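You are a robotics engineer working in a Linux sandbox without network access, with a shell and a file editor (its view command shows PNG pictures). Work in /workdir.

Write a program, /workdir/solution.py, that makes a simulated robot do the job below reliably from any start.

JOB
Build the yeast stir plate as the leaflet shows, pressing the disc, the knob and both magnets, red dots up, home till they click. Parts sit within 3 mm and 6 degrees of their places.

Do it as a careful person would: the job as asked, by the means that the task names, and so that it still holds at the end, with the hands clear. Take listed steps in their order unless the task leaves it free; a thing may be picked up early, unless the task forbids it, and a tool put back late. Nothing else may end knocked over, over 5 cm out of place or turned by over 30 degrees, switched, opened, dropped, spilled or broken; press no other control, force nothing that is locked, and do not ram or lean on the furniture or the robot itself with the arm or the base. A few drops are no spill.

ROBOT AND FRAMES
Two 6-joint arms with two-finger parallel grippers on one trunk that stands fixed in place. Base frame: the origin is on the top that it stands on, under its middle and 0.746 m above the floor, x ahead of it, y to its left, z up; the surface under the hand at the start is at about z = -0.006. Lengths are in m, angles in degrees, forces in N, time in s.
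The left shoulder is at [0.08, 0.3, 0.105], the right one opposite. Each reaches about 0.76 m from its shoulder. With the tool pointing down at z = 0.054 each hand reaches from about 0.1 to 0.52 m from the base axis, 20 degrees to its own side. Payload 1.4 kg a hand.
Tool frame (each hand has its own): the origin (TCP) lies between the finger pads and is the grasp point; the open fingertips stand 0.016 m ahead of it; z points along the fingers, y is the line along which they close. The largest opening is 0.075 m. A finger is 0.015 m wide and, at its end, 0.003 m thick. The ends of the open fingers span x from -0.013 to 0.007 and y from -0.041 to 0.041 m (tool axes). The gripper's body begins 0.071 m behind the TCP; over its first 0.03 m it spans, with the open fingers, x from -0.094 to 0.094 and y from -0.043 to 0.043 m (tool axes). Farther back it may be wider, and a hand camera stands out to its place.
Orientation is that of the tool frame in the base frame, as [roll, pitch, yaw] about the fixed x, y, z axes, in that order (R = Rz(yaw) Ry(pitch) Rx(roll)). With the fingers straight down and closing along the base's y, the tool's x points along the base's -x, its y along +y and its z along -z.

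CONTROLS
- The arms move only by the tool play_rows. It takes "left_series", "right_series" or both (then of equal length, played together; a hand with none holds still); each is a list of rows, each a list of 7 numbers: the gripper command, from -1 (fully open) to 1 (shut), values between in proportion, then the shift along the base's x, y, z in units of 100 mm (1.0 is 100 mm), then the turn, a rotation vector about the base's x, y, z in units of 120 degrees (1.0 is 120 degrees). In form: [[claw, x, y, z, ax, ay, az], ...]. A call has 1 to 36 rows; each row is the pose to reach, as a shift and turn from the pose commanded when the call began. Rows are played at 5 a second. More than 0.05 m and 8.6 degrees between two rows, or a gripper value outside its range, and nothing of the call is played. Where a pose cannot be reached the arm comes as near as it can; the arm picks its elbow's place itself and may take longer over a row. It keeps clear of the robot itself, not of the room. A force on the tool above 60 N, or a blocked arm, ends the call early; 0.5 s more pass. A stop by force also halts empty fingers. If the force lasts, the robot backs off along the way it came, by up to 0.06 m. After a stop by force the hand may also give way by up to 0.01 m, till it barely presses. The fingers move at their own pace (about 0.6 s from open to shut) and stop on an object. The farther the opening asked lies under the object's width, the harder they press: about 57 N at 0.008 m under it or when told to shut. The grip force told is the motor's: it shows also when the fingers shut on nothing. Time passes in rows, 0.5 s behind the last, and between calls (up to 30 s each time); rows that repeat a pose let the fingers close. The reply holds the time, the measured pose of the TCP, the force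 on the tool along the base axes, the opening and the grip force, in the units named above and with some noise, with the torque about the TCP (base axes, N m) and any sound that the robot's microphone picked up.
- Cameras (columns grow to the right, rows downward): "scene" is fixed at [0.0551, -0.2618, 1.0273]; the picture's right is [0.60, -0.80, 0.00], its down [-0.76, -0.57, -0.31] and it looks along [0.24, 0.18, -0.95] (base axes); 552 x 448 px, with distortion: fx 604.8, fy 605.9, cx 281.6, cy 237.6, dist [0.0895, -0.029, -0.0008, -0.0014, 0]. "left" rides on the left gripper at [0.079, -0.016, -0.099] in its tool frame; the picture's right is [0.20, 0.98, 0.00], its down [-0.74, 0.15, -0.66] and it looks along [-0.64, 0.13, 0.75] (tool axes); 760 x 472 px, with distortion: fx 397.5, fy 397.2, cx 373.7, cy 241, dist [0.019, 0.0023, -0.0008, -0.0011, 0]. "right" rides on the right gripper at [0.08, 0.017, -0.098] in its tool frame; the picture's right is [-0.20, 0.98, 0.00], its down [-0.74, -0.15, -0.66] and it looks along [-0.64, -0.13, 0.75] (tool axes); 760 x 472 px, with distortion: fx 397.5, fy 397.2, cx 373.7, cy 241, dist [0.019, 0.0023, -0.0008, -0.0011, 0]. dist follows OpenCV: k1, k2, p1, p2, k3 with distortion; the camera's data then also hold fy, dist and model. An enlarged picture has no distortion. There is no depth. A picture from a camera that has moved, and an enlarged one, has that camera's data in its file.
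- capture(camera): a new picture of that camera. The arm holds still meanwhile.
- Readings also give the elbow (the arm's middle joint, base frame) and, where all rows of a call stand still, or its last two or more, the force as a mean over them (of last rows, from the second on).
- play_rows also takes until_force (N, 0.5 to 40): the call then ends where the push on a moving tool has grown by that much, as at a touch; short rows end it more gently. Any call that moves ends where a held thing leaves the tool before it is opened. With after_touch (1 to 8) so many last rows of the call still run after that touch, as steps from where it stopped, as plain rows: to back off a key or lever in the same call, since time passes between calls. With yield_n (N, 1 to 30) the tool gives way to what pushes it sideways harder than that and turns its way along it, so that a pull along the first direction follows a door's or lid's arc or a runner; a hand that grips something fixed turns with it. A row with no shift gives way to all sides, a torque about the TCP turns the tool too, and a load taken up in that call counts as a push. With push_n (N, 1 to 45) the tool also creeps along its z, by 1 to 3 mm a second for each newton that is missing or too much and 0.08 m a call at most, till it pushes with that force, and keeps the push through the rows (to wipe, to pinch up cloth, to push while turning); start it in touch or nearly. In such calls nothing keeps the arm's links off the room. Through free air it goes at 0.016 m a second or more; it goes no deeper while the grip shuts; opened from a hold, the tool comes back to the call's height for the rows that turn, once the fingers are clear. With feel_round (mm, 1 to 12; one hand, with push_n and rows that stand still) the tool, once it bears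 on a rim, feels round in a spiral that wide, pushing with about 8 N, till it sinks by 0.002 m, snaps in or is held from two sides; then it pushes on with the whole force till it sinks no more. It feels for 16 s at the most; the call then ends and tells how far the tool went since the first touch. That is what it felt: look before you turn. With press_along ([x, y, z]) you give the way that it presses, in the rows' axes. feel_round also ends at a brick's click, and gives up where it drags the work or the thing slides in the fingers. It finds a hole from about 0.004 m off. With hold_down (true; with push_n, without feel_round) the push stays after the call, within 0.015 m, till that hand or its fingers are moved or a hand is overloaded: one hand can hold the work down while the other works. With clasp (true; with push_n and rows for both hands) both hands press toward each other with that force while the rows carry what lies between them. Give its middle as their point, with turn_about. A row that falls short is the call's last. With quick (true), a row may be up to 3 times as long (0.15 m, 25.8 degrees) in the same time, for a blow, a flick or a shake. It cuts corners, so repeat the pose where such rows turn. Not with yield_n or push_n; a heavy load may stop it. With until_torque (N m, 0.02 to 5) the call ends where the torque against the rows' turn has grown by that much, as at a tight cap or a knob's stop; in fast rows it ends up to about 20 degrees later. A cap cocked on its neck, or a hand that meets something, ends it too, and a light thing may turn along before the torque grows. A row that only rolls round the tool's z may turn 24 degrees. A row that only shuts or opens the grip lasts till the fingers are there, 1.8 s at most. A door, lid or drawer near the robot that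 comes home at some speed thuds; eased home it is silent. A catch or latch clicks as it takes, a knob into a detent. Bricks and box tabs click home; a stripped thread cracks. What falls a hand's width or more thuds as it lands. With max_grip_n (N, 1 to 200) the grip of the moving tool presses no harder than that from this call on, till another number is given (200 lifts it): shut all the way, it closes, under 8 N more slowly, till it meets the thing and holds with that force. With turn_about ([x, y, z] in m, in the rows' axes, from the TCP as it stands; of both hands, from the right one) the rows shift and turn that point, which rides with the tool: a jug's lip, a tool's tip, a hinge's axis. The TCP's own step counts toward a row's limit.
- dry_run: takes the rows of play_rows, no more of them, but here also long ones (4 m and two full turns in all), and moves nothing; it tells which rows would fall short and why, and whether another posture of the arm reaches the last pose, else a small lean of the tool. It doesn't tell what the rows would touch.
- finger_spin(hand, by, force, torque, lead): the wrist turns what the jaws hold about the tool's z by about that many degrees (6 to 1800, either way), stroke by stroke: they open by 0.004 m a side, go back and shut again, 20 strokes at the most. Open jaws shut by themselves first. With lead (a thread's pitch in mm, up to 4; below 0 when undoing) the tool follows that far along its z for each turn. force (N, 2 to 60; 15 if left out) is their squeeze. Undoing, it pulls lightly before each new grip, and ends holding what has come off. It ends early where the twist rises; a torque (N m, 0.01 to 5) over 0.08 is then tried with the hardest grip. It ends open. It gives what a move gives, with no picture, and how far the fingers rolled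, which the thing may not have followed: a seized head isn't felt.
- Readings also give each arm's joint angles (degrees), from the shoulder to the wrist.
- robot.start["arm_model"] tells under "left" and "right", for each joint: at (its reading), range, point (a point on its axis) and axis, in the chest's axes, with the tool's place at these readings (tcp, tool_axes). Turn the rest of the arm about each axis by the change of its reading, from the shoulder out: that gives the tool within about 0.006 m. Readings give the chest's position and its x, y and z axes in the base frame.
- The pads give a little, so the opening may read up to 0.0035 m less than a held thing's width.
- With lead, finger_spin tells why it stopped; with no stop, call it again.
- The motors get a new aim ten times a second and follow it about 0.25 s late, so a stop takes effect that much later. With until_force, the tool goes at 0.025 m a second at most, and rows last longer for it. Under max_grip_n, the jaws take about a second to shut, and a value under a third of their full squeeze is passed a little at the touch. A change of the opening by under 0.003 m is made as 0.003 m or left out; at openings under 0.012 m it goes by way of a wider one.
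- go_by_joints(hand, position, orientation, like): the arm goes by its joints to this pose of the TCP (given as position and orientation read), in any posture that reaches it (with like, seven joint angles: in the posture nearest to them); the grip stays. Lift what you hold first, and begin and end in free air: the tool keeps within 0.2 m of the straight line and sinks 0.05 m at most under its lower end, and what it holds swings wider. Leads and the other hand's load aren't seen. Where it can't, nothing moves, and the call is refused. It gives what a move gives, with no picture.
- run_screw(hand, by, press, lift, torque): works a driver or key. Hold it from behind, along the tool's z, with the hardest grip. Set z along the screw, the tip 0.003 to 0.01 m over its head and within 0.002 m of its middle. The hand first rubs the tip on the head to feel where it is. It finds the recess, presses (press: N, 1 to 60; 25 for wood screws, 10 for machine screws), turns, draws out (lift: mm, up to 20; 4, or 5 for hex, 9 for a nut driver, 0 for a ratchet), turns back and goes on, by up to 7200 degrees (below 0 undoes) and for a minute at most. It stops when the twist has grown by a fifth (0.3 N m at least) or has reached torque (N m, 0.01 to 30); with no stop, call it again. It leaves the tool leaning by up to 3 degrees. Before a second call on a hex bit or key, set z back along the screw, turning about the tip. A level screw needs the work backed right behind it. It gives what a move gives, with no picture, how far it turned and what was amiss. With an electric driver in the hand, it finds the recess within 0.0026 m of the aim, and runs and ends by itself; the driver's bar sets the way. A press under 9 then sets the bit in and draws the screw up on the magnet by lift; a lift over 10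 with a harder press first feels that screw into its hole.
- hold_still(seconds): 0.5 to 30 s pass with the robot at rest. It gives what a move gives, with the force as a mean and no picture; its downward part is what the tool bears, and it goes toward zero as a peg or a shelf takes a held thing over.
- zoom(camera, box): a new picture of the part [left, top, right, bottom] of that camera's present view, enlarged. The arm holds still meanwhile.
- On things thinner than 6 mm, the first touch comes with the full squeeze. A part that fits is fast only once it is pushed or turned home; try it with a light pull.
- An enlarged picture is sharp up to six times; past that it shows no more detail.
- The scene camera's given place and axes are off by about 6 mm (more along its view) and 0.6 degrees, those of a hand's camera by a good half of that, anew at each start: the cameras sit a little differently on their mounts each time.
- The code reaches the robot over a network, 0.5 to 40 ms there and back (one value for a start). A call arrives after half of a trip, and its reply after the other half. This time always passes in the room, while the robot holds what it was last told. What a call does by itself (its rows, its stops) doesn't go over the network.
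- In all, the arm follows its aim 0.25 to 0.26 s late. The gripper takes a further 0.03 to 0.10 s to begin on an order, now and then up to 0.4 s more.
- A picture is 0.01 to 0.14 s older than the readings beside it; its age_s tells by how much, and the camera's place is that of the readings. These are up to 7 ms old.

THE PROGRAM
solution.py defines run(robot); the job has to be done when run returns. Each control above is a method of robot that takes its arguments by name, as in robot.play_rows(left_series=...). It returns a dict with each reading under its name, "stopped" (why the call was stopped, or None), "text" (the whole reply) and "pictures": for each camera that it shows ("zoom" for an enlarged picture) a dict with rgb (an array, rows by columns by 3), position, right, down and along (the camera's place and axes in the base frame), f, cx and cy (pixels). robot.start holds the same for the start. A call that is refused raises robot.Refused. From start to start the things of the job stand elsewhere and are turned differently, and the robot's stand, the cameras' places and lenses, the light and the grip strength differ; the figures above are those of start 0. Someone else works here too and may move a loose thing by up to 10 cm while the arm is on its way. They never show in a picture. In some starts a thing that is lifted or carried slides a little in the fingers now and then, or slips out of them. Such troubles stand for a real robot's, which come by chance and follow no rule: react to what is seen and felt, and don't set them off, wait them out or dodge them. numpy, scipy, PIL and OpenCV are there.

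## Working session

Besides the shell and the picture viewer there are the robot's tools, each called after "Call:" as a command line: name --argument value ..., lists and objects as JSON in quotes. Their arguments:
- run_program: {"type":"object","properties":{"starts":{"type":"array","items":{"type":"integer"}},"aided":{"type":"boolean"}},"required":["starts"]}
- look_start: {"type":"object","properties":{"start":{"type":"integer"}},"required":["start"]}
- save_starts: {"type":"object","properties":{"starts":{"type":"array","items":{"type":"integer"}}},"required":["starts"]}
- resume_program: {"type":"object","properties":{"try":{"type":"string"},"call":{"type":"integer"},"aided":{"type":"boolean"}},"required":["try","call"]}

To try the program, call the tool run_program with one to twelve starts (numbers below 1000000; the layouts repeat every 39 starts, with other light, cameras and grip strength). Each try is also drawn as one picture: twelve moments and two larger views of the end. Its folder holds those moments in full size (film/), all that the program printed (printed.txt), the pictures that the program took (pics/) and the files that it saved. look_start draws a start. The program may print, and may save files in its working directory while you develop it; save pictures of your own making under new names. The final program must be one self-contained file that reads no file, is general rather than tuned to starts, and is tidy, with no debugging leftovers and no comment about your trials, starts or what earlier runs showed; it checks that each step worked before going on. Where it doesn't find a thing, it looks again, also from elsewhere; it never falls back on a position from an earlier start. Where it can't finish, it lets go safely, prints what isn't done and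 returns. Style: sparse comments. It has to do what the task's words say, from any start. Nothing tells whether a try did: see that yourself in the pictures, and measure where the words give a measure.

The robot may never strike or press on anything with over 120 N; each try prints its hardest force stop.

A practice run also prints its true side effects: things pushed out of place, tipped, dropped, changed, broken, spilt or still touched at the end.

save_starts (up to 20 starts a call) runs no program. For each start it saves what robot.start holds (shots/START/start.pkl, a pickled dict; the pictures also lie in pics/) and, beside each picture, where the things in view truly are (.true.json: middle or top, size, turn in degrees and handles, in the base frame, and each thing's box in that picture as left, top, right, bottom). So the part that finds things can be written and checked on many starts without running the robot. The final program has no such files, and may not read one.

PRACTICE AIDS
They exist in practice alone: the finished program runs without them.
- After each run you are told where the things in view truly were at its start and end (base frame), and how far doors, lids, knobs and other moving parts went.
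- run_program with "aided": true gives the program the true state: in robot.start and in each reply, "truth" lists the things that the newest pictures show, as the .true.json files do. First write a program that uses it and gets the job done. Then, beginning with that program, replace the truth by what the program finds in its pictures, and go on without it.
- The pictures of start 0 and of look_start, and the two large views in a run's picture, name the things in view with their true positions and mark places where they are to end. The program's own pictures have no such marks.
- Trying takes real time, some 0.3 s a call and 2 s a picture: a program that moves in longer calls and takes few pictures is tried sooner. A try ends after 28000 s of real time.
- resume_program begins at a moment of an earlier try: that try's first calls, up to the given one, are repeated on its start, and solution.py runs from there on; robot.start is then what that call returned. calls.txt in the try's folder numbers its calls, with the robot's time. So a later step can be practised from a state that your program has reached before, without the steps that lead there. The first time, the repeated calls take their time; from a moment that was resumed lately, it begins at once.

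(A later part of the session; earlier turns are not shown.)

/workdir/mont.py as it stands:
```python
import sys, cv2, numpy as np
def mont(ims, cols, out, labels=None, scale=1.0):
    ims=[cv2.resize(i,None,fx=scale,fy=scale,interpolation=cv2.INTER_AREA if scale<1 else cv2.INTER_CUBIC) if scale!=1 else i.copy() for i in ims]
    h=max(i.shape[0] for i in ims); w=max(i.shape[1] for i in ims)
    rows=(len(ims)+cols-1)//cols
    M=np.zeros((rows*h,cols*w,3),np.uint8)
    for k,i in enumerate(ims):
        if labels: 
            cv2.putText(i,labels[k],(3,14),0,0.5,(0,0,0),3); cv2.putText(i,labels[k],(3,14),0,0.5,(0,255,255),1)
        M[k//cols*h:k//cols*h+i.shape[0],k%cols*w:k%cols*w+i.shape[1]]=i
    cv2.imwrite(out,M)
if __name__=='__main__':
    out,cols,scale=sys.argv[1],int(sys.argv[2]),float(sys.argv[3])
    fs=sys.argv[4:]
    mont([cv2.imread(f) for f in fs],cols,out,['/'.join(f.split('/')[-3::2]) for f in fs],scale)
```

View /workdir/tmp/a.png

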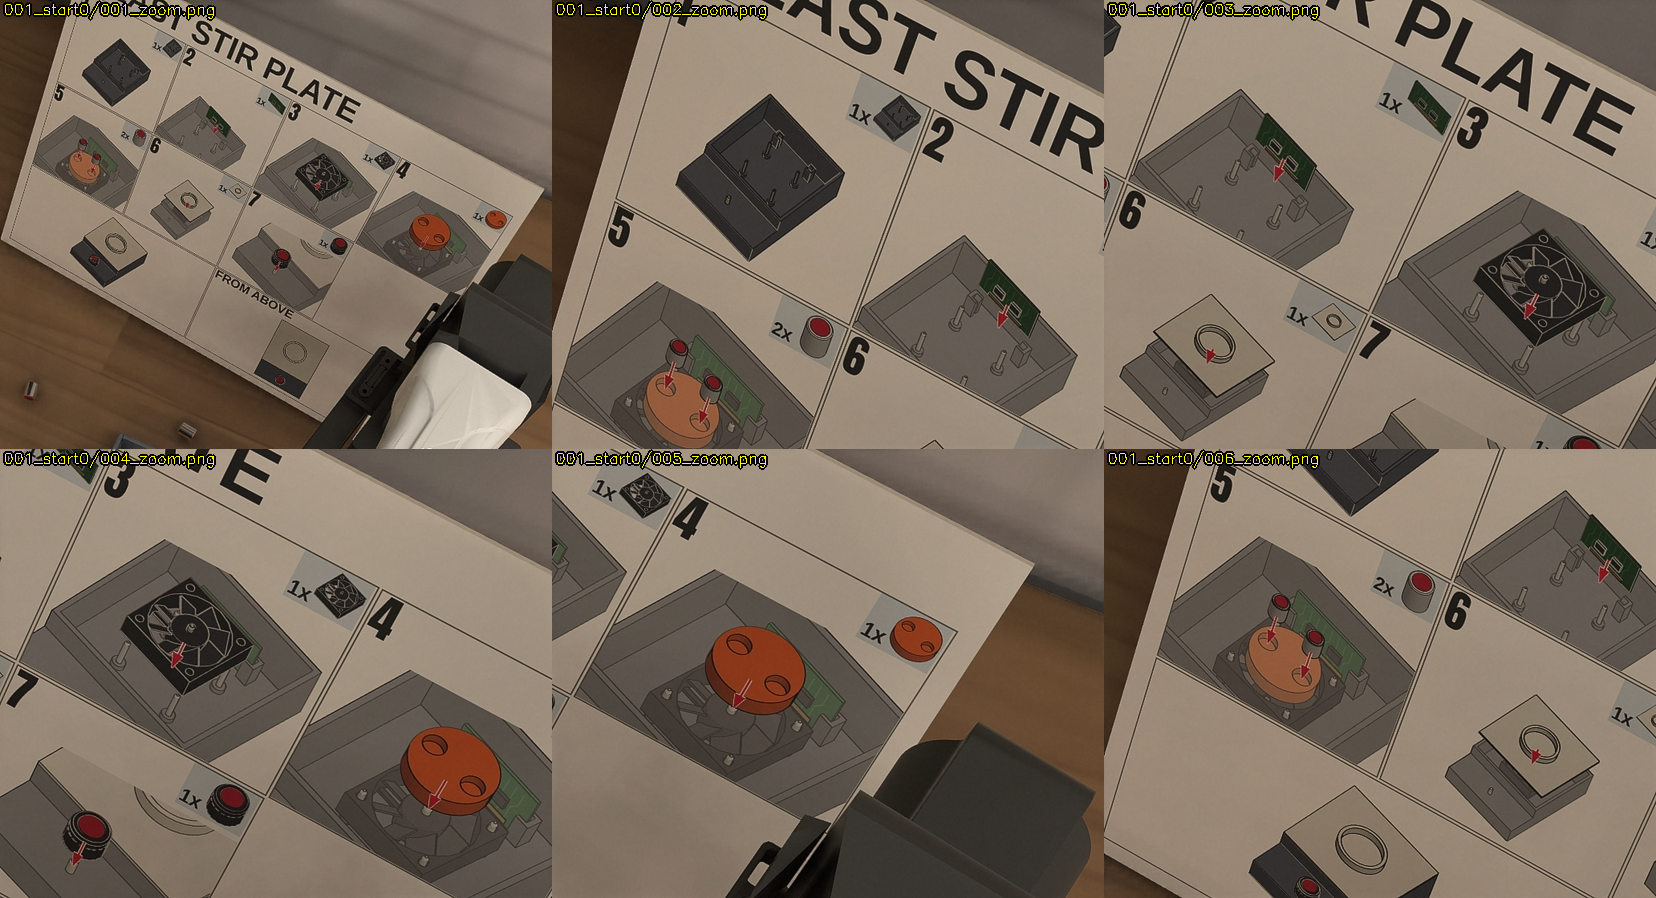

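View /workdir/tmp/b.png

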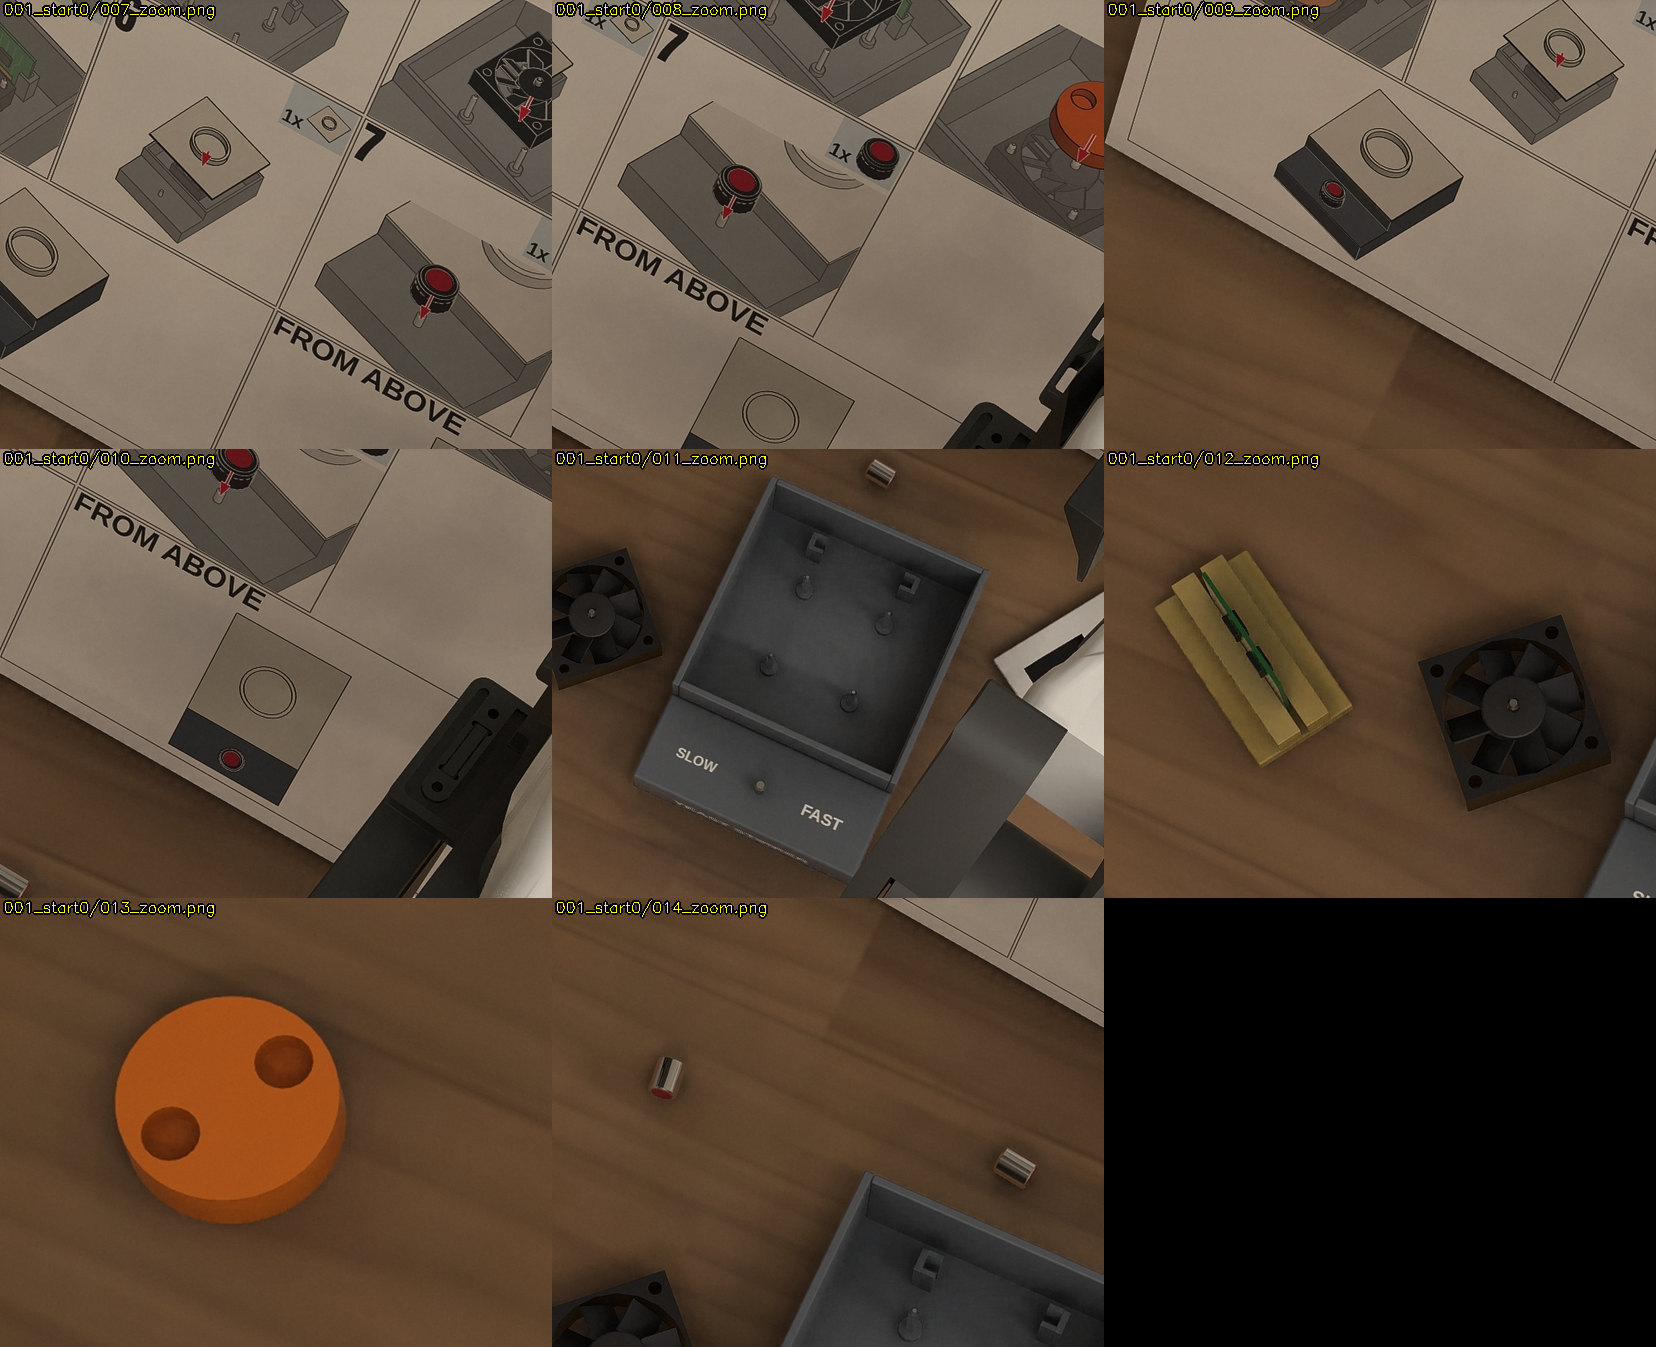

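```bash
cd /workdir; python3 mont.py tmp/a.png 4 0.85 $(for i in 1 2 3 4 5 6 7 8 9 10 11 12; do echo shots/$i/pics/000_scene.png; done); cat > tr.py <<'E'
import json,glob,pickle
def truth(s):
    T={}
    for c in ['scene','left','right']:
        for t in json.load(open(f'shots/{s}/pics/000_{c}.true.json'))['things']:
            T[(t['name'],tuple(t.get('centre',t.get('top',[]))))]=t
    return list(T.values())
if __name__=='__main__':
    import collections,os
    D=collections.defaultdict(list)
    for s in sorted(map(int,os.listdir('shots'))):
        for t in truth(s): D[t['name']].append((s,t))
    for n,l in D.items():
        print(n)
        for s,t in l: print('  ',s,t.get('centre'),t['size'],t['yaw'],t['tilt'],t['foot_top_z'])
E
python3 tr.py
```

```text
stir plate case
   0 [0.297, -0.174, 0.019] [0.124, 0.172, 0.048] -79.0 0 [-0.006, 0.043]
   1 [0.284, -0.153, 0.017] [0.128, 0.178, 0.05] -71.0 0 [-0.008, 0.042]
   2 [0.228, -0.035, 0.018] [0.121, 0.169, 0.047] 138.0 0 [-0.006, 0.042]
   3 [0.178, -0.021, 0.023] [0.133, 0.186, 0.052] 101.0 0 [-0.003, 0.049]
   4 [0.282, -0.18, 0.019] [0.124, 0.172, 0.048] 35.0 0 [-0.005, 0.043]
   5 [0.28, -0.171, 0.022] [0.122, 0.169, 0.048] 71.0 0 [-0.002, 0.046]
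   6 [0.452, -0.162, 0.014] [0.122, 0.169, 0.047] 152.0 0 [-0.009, 0.038]
   7 [0.287, 0.04, 0.025] [0.128, 0.178, 0.05] 87.0 0 [0.0, 0.05]
   8 [0.441, 0.363, 0.022] [0.133, 0.184, 0.052] 45.0 0 [-0.004, 0.048]
   9 [0.442, -0.117, 0.02] [0.118, 0.164, 0.046] -59.0 0 [-0.004, 0.043]
   10 [0.266, -0.135, 0.024] [0.129, 0.18, 0.05] -99.0 0 [-0.001, 0.049]
   11 [0.267, -0.107, 0.02] [0.13, 0.181, 0.051] 99.0 0 [-0.005, 0.045]
   12 [0.303, -0.135, 0.018] [0.132, 0.183, 0.051] -73.0 0 [-0.007, 0.044]
   13 [0.421, -0.159, 0.021] [0.121, 0.168, 0.047] 108.0 0 [-0.003, 0.044]
   14 [0.169, -0.1, 0.019] [0.125, 0.174, 0.049] -74.0 0 [-0.006, 0.043]
   15 [0.16, -0.021, 0.023] [0.13, 0.181, 0.051] 153.0 0 [-0.003, 0.048]
   16 [0.255, -0.137, 0.017] [0.133, 0.185, 0.052] -57.0 0 [-0.009, 0.043]
   17 [0.33, -0.138, 0.023] [0.137, 0.19, 0.053] 126.0 0 [-0.004, 0.049]
   18 [0.489, 0.08, 0.02] [0.134, 0.187, 0.052] 10.0 0 [-0.006, 0.046]
   19 [0.285, -0.205, 0.019] [0.122, 0.17, 0.048] -74.0 0 [-0.005, 0.043]
speed board
   0 [0.218, 0.037, 0.018] [0.054, 0.006, 0.035] -109.0 0 [0.0, 0.035]
   1 [0.296, 0.041, 0.016] [0.056, 0.006, 0.036] -96.0 0 [-0.002, 0.034]
   2 [0.409, 0.071, 0.017] [0.053, 0.006, 0.034] -87.0 0 [0.0, 0.034]
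   3 [0.32, 0.152, 0.022] [0.058, 0.006, 0.038] -53.0 0 [0.003, 0.041]
   4 [0.372, 0.045, 0.018] [0.054, 0.006, 0.035] -96.0 0 [0.001, 0.036]
   5 [0.422, -0.084, 0.021] [0.053, 0.006, 0.034] -84.0 0 [0.004, 0.038]
   6 [0.374, 0.064, 0.014] [0.053, 0.006, 0.034] -43.0 0 [-0.004, 0.031]
   7 [0.287, 0.214, 0.024] [0.056, 0.006, 0.036] -57.0 0 [0.006, 0.042]
   8 [0.606, 0.175, 0.021] [0.058, 0.006, 0.037] -164.0 0 [0.002, 0.039]
   9 [0.267, -0.164, 0.019] [0.052, 0.006, 0.033] -58.0 0 [0.002, 0.035]
   10 [0.222, 0.004, 0.023] [0.057, 0.006, 0.036] -81.0 0 [0.005, 0.041]
   11 [0.376, 0.058, 0.019] [0.057, 0.006, 0.037] -60.0 0 [0.001, 0.037]
   12 [0.421, -0.021, 0.017] [0.058, 0.006, 0.037] -69.0 0 [-0.001, 0.036]
   13 [0.33, -0.011, 0.02] [0.053, 0.006, 0.034] -3.0 0 [0.003, 0.037]
   14 [0.366, -0.083, 0.018] [0.055, 0.006, 0.035] -117.0 0 [0.0, 0.035]
   15 [0.353, 0.043, 0.021] [0.057, 0.006, 0.037] -109.0 0 [0.003, 0.04]
   16 [0.465, -0.059, 0.016] [0.058, 0.006, 0.037] -81.0 0 [-0.002, 0.035]
   17 [0.402, 0.06, 0.021] [0.06, 0.006, 0.039] -73.0 0 [0.002, 0.041]
   18 [0.342, 0.041, 0.019] [0.059, 0.006, 0.038] -16.0 0 [0.0, 0.038]
   19 [0.285, -0.035, 0.018] [0.054, 0.006, 0.034] -39.0 0 [0.001, 0.035]
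fan
   0 [0.259, -0.06, 0.006] [0.058, 0.058, 0.023] -34.0 0 [-0.006, 0.017]
   1 [0.184, 0.002, 0.004] [0.06, 0.06, 0.024] -22.0 0 [-0.008, 0.016]
   2 [0.427, -0.13, 0.005] [0.057, 0.057, 0.022] 1.0 0 [-0.006, 0.017]
   3 [0.241, 0.294, 0.009] [0.063, 0.063, 0.025] -84.0 0 [-0.003, 0.022]
   4 [0.454, -0.047, 0.006] [0.058, 0.058, 0.023] -112.0 0 [-0.005, 0.018]
   5 [0.371, 0.203, 0.01] [0.057, 0.057, 0.022] 97.0 0 [-0.002, 0.021]
   6 [0.173, 0.022, 0.002] [0.057, 0.057, 0.022] -131.0 0 [-0.009, 0.013]
   7 [0.384, 0.33, 0.011] [0.06, 0.06, 0.024] 158.0 0 [0.0, 0.023]
   8 [0.624, 0.427, 0.008] [0.062, 0.062, 0.024] -103.0 0 [-0.004, 0.02]
   9 [0.293, 0.008, 0.007] [0.055, 0.055, 0.022] -44.0 0 [-0.004, 0.018]
   10 [0.166, 0.237, 0.01] [0.061, 0.061, 0.024] 76.0 0 [-0.001, 0.022]
   11 [0.263, 0.184, 0.007] [0.061, 0.061, 0.024] -1.0 0 [-0.005, 0.018]
   12 [0.141, 0.203, 0.005] [0.062, 0.062, 0.024] 15.0 0 [-0.007, 0.017]
   13 [0.132, -0.063, 0.008] [0.057, 0.057, 0.022] 18.0 0 [-0.003, 0.019]
   14 [0.157, 0.057, 0.006] [0.059, 0.059, 0.023] -149.0 0 [-0.006, 0.017]
   15 [0.417, -0.071, 0.009] [0.061, 0.061, 0.024] 165.0 0 [-0.003, 0.021]
   16 [0.389, 0.1, 0.004] [0.062, 0.062, 0.024] 172.0 0 [-0.009, 0.016]
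   17 [0.124, -0.006, 0.008] [0.064, 0.064, 0.025] -9.0 0 [-0.004, 0.021]
   18 [0.31, -0.095, 0.006] [0.063, 0.063, 0.025] -117.0 0 [-0.006, 0.018]
   19 [0.181, -0.066, 0.006] [0.057, 0.057, 0.022] -175.0 0 [-0.005, 0.018]
stir plate top
   0 [0.401, -0.325, 0.004] [0.124, 0.124, 0.019] -22.0 0 [-0.006, 0.014]
   1 [0.434, -0.43, 0.002] [0.128, 0.128, 0.02] 99.0 0 [-0.008, 0.012]
   2 [0.197, -0.263, 0.004] [0.121, 0.121, 0.019] -174.0 0 [-0.006, 0.013]
   3 [0.24, -0.249, 0.008] [0.133, 0.133, 0.021] -1.0 0 [-0.003, 0.018]
   4 [0.375, -0.409, 0.005] [0.124, 0.124, 0.019] 31.0 0 [-0.005, 0.014]
   5 [0.312, -0.447, 0.008] [0.122, 0.122, 0.019] -92.0 0 [-0.002, 0.017]
   6 [0.59, 0.017, 0.0] [0.122, 0.122, 0.019] 98.0 0 [-0.009, 0.01]
   7 [0.497, -0.321, 0.01] [0.128, 0.128, 0.02] 10.0 0 [0.0, 0.02]
   8 [0.223, 0.167, 0.006] [0.133, 0.133, 0.021] 166.0 0 [-0.004, 0.017]
   9 [0.454, -0.377, 0.006] [0.118, 0.118, 0.018] -25.0 0 [-0.004, 0.015]
   10 [0.27, -0.362, 0.009] [0.129, 0.129, 0.02] 105.0 0 [-0.001, 0.019]
   11 [0.395, -0.315, 0.005] [0.13, 0.13, 0.02] 67.0 0 [-0.005, 0.015]
   12 [0.411, -0.307, 0.003] [0.132, 0.132, 0.021] -23.0 0 [-0.007, 0.013]
   13 [0.705, -0.027, 0.006] [0.121, 0.121, 0.019] 137.0 0 [-0.003, 0.016]
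   14 [0.242, -0.333, 0.004] [0.125, 0.125, 0.02] -12.0 0 [-0.006, 0.014]
   15 [0.252, -0.263, 0.007] [0.13, 0.13, 0.02] 127.0 0 [-0.003, 0.017]
   16 [0.262, -0.349, 0.002] [0.133, 0.133, 0.021] 42.0 0 [-0.009, 0.012]
   17 [0.355, -0.346, 0.007] [0.137, 0.137, 0.021] -178.0 0 [-0.004, 0.017]
   18 [0.68, -0.094, 0.004] [0.134, 0.134, 0.021] 77.0 0 [-0.006, 0.015]
   19 [0.378, -0.397, 0.005] [0.122, 0.122, 0.019] -178.0 0 [-0.005, 0.014]
magnet disc
   0 [0.35, 0.171, 0.0] [0.047, 0.047, 0.012] 162.0 0 [-0.006, 0.006]
   1 [0.408, 0.11, -0.002] [0.048, 0.048, 0.012] 103.0 0 [-0.008, 0.004]
   2 [0.183, 0.168, 0.0] [0.045, 0.045, 0.011] 77.0 0 [-0.006, 0.006]
   3 [0.405, 0.35, 0.003] [0.05, 0.05, 0.013] -96.0 0 [-0.003, 0.01]
   4 [0.245, 0.153, 0.001] [0.046, 0.046, 0.012] 1.0 0 [-0.005, 0.007]
   5 [0.248, 0.108, 0.004] [0.046, 0.046, 0.011] -104.0 0 [-0.002, 0.01]
   6 [0.287, -0.029, -0.004] [0.046, 0.046, 0.011] 35.0 0 [-0.009, 0.002]
   7 [0.235, 0.348, 0.006] [0.048, 0.048, 0.012] -170.0 0 [0.0, 0.012]
   8 [0.437, 0.106, 0.002] [0.05, 0.05, 0.012] -130.0 0 [-0.004, 0.008]
   9 [0.202, 0.05, 0.002] [0.044, 0.044, 0.011] 147.0 0 [-0.004, 0.008]
   10 [0.194, 0.133, 0.005] [0.048, 0.048, 0.012] 163.0 0 [-0.001, 0.011]
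   11 [0.461, -0.112, 0.001] [0.049, 0.049, 0.012] 49.0 0 [-0.005, 0.007]
   12 [0.396, 0.168, -0.001] [0.049, 0.049, 0.012] -161.0 0 [-0.007, 0.005]
   13 [0.248, -0.193, 0.003] [0.045, 0.045, 0.011] 142.0 0 [-0.003, 0.008]
   14 [0.369, 0.082, 0.0] [0.047, 0.047, 0.012] -70.0 0 [-0.006, 0.006]
   15 [0.251, 0.187, 0.003] [0.049, 0.049, 0.012] -17.0 0 [-0.003, 0.009]
   16 [0.261, 0.096, -0.002] [0.05, 0.05, 0.012] 138.0 0 [-0.009, 0.004]
   17 [0.359, 0.155, 0.002] [0.051, 0.051, 0.013] 6.0 0 [-0.004, 0.009]
   18 [0.225, 0.118, 0.0] [0.05, 0.05, 0.013] -31.0 0 [-0.006, 0.006]
   19 [0.131, 0.106, 0.001] [0.046, 0.046, 0.011] 84.0 0 [-0.005, 0.007]
magnet
   0 [0.419, -0.136, 0.0] [0.012, 0.011, 0.015] 3.0 90 [-0.006, 0.006]
   0 [0.368, -0.002, 0.0] [0.012, 0.011, 0.015] -71.0 90 [-0.006, 0.006]
   1 [0.429, -0.246, -0.002] [0.012, 0.012, 0.015] 72.0 90 [-0.008, 0.004]
   1 [0.316, 0.168, -0.002] [0.012, 0.012, 0.015] -145.0 90 [-0.008, 0.004]
   2 [0.115, 0.2, 0.0] [0.011, 0.011, 0.014] -170.0 90 [-0.006, 0.005]
   2 [0.312, 0.22, 0.0] [0.011, 0.011, 0.014] -87.0 90 [-0.006, 0.005]
   3 [0.425, -0.035, 0.003] [0.013, 0.012, 0.016] -151.0 90 [-0.003, 0.009]
   3 [0.393, 0.135, 0.003] [0.013, 0.012, 0.016] -41.0 90 [-0.003, 0.009]
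   4 [0.301, -0.048, 0.001] [0.012, 0.011, 0.015] -10.0 90 [-0.005, 0.006]
   4 [0.474, 0.108, 0.001] [0.012, 0.011, 0.015] -32.0 90 [-0.005, 0.006]
   5 [0.288, -0.022, 0.004] [0.011, 0.011, 0.014] 86.0 90 [-0.002, 0.01]
   5 [0.169, 0.044, 0.004] [0.011, 0.011, 0.014] 148.0 90 [-0.002, 0.01]
   6 [0.243, 0.12, -0.004] [0.011, 0.011, 0.014] 143.0 90 [-0.009, 0.002]
   6 [0.314, -0.094, -0.004] [0.011, 0.011, 0.014] 87.0 90 [-0.009, 0.002]
   7 [0.11, 0.054, 0.005] [0.012, 0.012, 0.015] 74.0 90 [0.0, 0.011]
   7 [0.348, 0.253, 0.005] [0.012, 0.012, 0.015] 113.0 90 [0.0, 0.011]
   8 [0.574, 0.231, 0.002] [0.012, 0.012, 0.016] 53.0 90 [-0.004, 0.008]
   8 [0.526, 0.191, 0.002] [0.012, 0.012, 0.016] -139.0 90 [-0.004, 0.008]
   9 [0.166, -0.028, 0.002] [0.011, 0.011, 0.014] 178.0 90 [-0.004, 0.007]
   9 [0.324, 0.1, 0.002] [0.011, 0.011, 0.014] 76.0 90 [-0.004, 0.007]
   10 [0.397, 0.008, 0.005] [0.012, 0.012, 0.015] -14.0 90 [-0.001, 0.01]
   10 [0.291, 0.045, 0.005] [0.012, 0.012, 0.015] 53.0 90 [-0.001, 0.01]
   11 [0.287, 0.003, 0.0] [0.012, 0.012, 0.015] 9.0 90 [-0.005, 0.006]
   11 [0.444, 0.095, 0.0] [0.012, 0.012, 0.015] 14.0 90 [-0.005, 0.006]
   12 [0.33, 0.141, -0.001] [0.012, 0.012, 0.015] -104.0 90 [-0.007, 0.005]
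   12 [0.386, 0.067, -0.001] [0.012, 0.012, 0.015] 88.0 90 [-0.007, 0.005]
   13 [0.238, 0.127, 0.002] [0.011, 0.011, 0.014] 70.0 90 [-0.003, 0.008]
   13 [0.42, 0.049, 0.002] [0.011, 0.011, 0.014] 117.0 90 [-0.003, 0.008]
   14 [0.457, -0.042, 0.0] [0.012, 0.011, 0.015] 95.0 90 [-0.006, 0.006]
   14 [0.277, 0.135, 0.0] [0.012, 0.011, 0.015] -15.0 90 [-0.006, 0.006]
   15 [0.215, 0.121, 0.003] [0.012, 0.012, 0.015] 120.0 90 [-0.003, 0.009]
   15 [0.342, -0.048, 0.003] [0.012, 0.012, 0.015] -82.0 90 [-0.003, 0.009]
   16 [0.418, -0.074, -0.002] [0.012, 0.012, 0.016] -8.0 90 [-0.009, 0.004]
   16 [0.372, 0.017, -0.002] [0.012, 0.012, 0.016] 3.0 90 [-0.009, 0.004]
   17 [0.09, 0.165, 0.002] [0.013, 0.013, 0.016] -56.0 90 [-0.004, 0.008]
   17 [0.349, 0.231, 0.002] [0.013, 0.013, 0.016] -110.0 90 [-0.004, 0.008]
   18 [0.471, -0.059, 0.0] [0.013, 0.012, 0.016] 7.0 90 [-0.006, 0.006]
   18 [0.215, -0.12, 0.0] [0.013, 0.012, 0.016] 106.0 90 [-0.006, 0.006]
   19 [0.391, 0.009, 0.001] [0.011, 0.011, 0.014] 156.0 90 [-0.005, 0.006]
   19 [0.291, 0.22, 0.001] [0.011, 0.011, 0.014] 10.0 90 [-0.005, 0.006]
speed knob
   0 [0.372, -0.46, 0.004] [0.027, 0.027, 0.018] 28.0 0 [-0.006, 0.013]
   1 [0.32, -0.362, 0.002] [0.028, 0.028, 0.019] 84.0 0 [-0.008, 0.011]
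   2 [0.399, -0.285, 0.003] [0.027, 0.027, 0.018] 144.0 0 [-0.006, 0.012]
   3 [0.357, -0.213, 0.007] [0.029, 0.029, 0.02] 109.0 0 [-0.003, 0.017]
   4 [0.434, -0.164, 0.004] [0.027, 0.027, 0.018] 118.0 0 [-0.005, 0.013]
   5 [0.426, -0.453, 0.007] [0.027, 0.027, 0.018] -99.0 0 [-0.002, 0.017]
   6 [0.784, -0.123, 0.0] [0.027, 0.027, 0.018] -27.0 0 [-0.009, 0.009]
   7 [0.391, -0.071, 0.009] [0.028, 0.028, 0.019] 143.0 0 [0.0, 0.019]
   8 [0.392, 0.182, 0.006] [0.029, 0.029, 0.02] -151.0 0 [-0.004, 0.016]
   9 [0.593, -0.252, 0.005] [0.026, 0.026, 0.018] -26.0 0 [-0.004, 0.014]
   10 [0.337, -0.518, 0.008] [0.028, 0.028, 0.019] -118.0 0 [-0.001, 0.018]
   11 [0.321, -0.469, 0.004] [0.029, 0.029, 0.019] 108.0 0 [-0.005, 0.014]
   12 [0.313, -0.499, 0.003] [0.029, 0.029, 0.02] 92.0 0 [-0.007, 0.012]
   13 [0.521, -0.036, 0.006] [0.026, 0.026, 0.018] 100.0 0 [-0.003, 0.015]
   15 [0.461, -0.328, 0.007] [0.028, 0.028, 0.019] 72.0 0 [-0.003, 0.016]
   16 [0.514, -0.401, 0.001] [0.029, 0.029, 0.02] 111.0 0 [-0.009, 0.011]
   17 [0.534, -0.289, 0.006] [0.03, 0.03, 0.02] 105.0 0 [-0.004, 0.016]
   18 [0.727, 0.043, 0.003] [0.029, 0.029, 0.02] -145.0 0 [-0.006, 0.013]
   19 [0.464, -0.272, 0.004] [0.027, 0.027, 0.018] -94.0 0 [-0.005, 0.013]
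leaflet
   0 [0.576, -0.078, 0.118] [0.391, 0.179, 0.247] -86.0 0 [-0.006, 0.241]
   1 [0.633, -0.005, 0.128] [0.43, 0.197, 0.272] -82.0 0 [-0.008, 0.264]
   2 [0.64, 0.009, 0.122] [0.406, 0.186, 0.256] -90.0 0 [-0.006, 0.25]
   3 [0.625, -0.039, 0.127] [0.41, 0.188, 0.259] -87.0 0 [-0.003, 0.256]
   4 [0.621, -0.111, 0.118] [0.391, 0.179, 0.247] -88.0 0 [-0.005, 0.242]
   5 [0.611, -0.081, 0.137] [0.439, 0.202, 0.278] -98.0 0 [-0.002, 0.276]
   6 [0.51, 0.273, 0.118] [0.404, 0.185, 0.255] -22.0 0 [-0.009, 0.246]
   7 [0.628, 0.094, 0.131] [0.415, 0.19, 0.262] -72.0 0 [0.0, 0.262]
   8 [0.558, -0.108, 0.128] [0.419, 0.192, 0.265] -143.0 0 [-0.004, 0.261]
   9 [0.549, 0.096, 0.131] [0.426, 0.196, 0.269] -36.0 0 [-0.004, 0.266]
   10 [0.593, -0.16, 0.134] [0.428, 0.196, 0.27] -77.0 0 [-0.001, 0.269]
   11 [0.644, -0.121, 0.133] [0.439, 0.201, 0.277] -88.0 0 [-0.005, 0.272]
   12 [0.622, 0.034, 0.131] [0.438, 0.201, 0.277] -82.0 0 [-0.007, 0.269]
   13 [0.59, 0.277, 0.134] [0.433, 0.199, 0.274] -7.0 0 [-0.003, 0.271]
   14 [0.577, -0.25, 0.131] [0.431, 0.198, 0.272] -110.0 0 [-0.006, 0.267]
   15 [0.585, -0.083, 0.123] [0.398, 0.182, 0.251] -90.0 0 [-0.003, 0.248]
   16 [0.64, -0.047, 0.116] [0.395, 0.181, 0.249] -83.0 0 [-0.009, 0.241]
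   17 [0.598, -0.013, 0.126] [0.413, 0.19, 0.261] -79.0 0 [-0.004, 0.257]
   18 [0.576, 0.346, 0.117] [0.392, 0.18, 0.248] 1.0 0 [-0.006, 0.241]
   19 [0.586, -0.087, 0.127] [0.416, 0.191, 0.263] -70.0 0 [-0.005, 0.258]
dried wort tub
   0 [0.578, 0.565, 0.064] [0.075, 0.072, 0.139] -83.0 0 [-0.006, 0.133]
   1 [0.605, 0.632, 0.072] [0.07, 0.066, 0.161] -84.0 0 [-0.008, 0.153]
   5 [0.717, 0.506, 0.07] [0.067, 0.063, 0.144] -92.0 0 [-0.002, 0.142]
   10 [0.597, 0.592, 0.071] [0.069, 0.066, 0.145] -87.0 0 [-0.001, 0.144]
   11 [0.622, 0.62, 0.069] [0.07, 0.067, 0.15] -84.0 0 [-0.005, 0.144]
   12 [0.578, 0.643, 0.067] [0.075, 0.071, 0.149] -79.0 0 [-0.007, 0.142]
   14 [0.797, 0.409, 0.065] [0.077, 0.073, 0.141] -104.0 0 [-0.006, 0.135]
   15 [0.73, 0.543, 0.068] [0.074, 0.07, 0.142] -98.0 0 [-0.003, 0.139]
   16 [0.687, 0.532, 0.068] [0.077, 0.073, 0.153] -88.0 0 [-0.009, 0.145]
   17 [0.594, 0.618, 0.076] [0.076, 0.072, 0.161] -82.0 0 [-0.004, 0.156]
   19 [0.552, 0.667, 0.071] [0.072, 0.068, 0.151] -80.0 0 [-0.005, 0.146]
slotted block
   0 [0.218, 0.037, 0.002] [0.078, 0.043, 0.016] -109.0 0 [-0.006, 0.01]
   1 [0.296, 0.041, 0.0] [0.08, 0.044, 0.016] -96.0 0 [-0.008, 0.008]
   2 [0.409, 0.071, 0.002] [0.076, 0.042, 0.015] -87.0 0 [-0.006, 0.009]
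   3 [0.32, 0.152, 0.006] [0.083, 0.046, 0.017] -53.0 0 [-0.003, 0.014]
   4 [0.372, 0.045, 0.003] [0.077, 0.043, 0.015] -96.0 0 [-0.005, 0.011]
   5 [0.422, -0.084, 0.006] [0.076, 0.042, 0.015] -84.0 0 [-0.002, 0.014]
   6 [0.374, 0.064, -0.002] [0.076, 0.042, 0.015] -43.0 0 [-0.009, 0.006]
   7 [0.287, 0.214, 0.008] [0.08, 0.044, 0.016] -57.0 0 [0.0, 0.016]
   8 [0.606, 0.175, 0.004] [0.083, 0.046, 0.017] -164.0 0 [-0.004, 0.012]
   9 [0.267, -0.164, 0.004] [0.074, 0.041, 0.015] -58.0 0 [-0.004, 0.011]
   10 [0.222, 0.004, 0.007] [0.081, 0.044, 0.016] -81.0 0 [-0.001, 0.015]
   11 [0.376, 0.058, 0.003] [0.081, 0.045, 0.016] -60.0 0 [-0.005, 0.011]
   12 [0.421, -0.021, 0.001] [0.082, 0.045, 0.016] -69.0 0 [-0.007, 0.009]
   13 [0.33, -0.011, 0.004] [0.075, 0.042, 0.015] -3.0 0 [-0.003, 0.012]
   14 [0.366, -0.083, 0.002] [0.078, 0.043, 0.016] -117.0 0 [-0.006, 0.01]
   15 [0.353, 0.043, 0.005] [0.081, 0.045, 0.016] -109.0 0 [-0.003, 0.013]
   16 [0.465, -0.059, 0.0] [0.083, 0.046, 0.017] -81.0 0 [-0.009, 0.008]
   17 [0.402, 0.06, 0.004] [0.086, 0.047, 0.017] -73.0 0 [-0.004, 0.013]
   18 [0.342, 0.041, 0.002] [0.084, 0.046, 0.017] -16.0 0 [-0.006, 0.01]
   19 [0.285, -0.035, 0.003] [0.076, 0.042, 0.015] -39.0 0 [-0.005, 0.011]
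```

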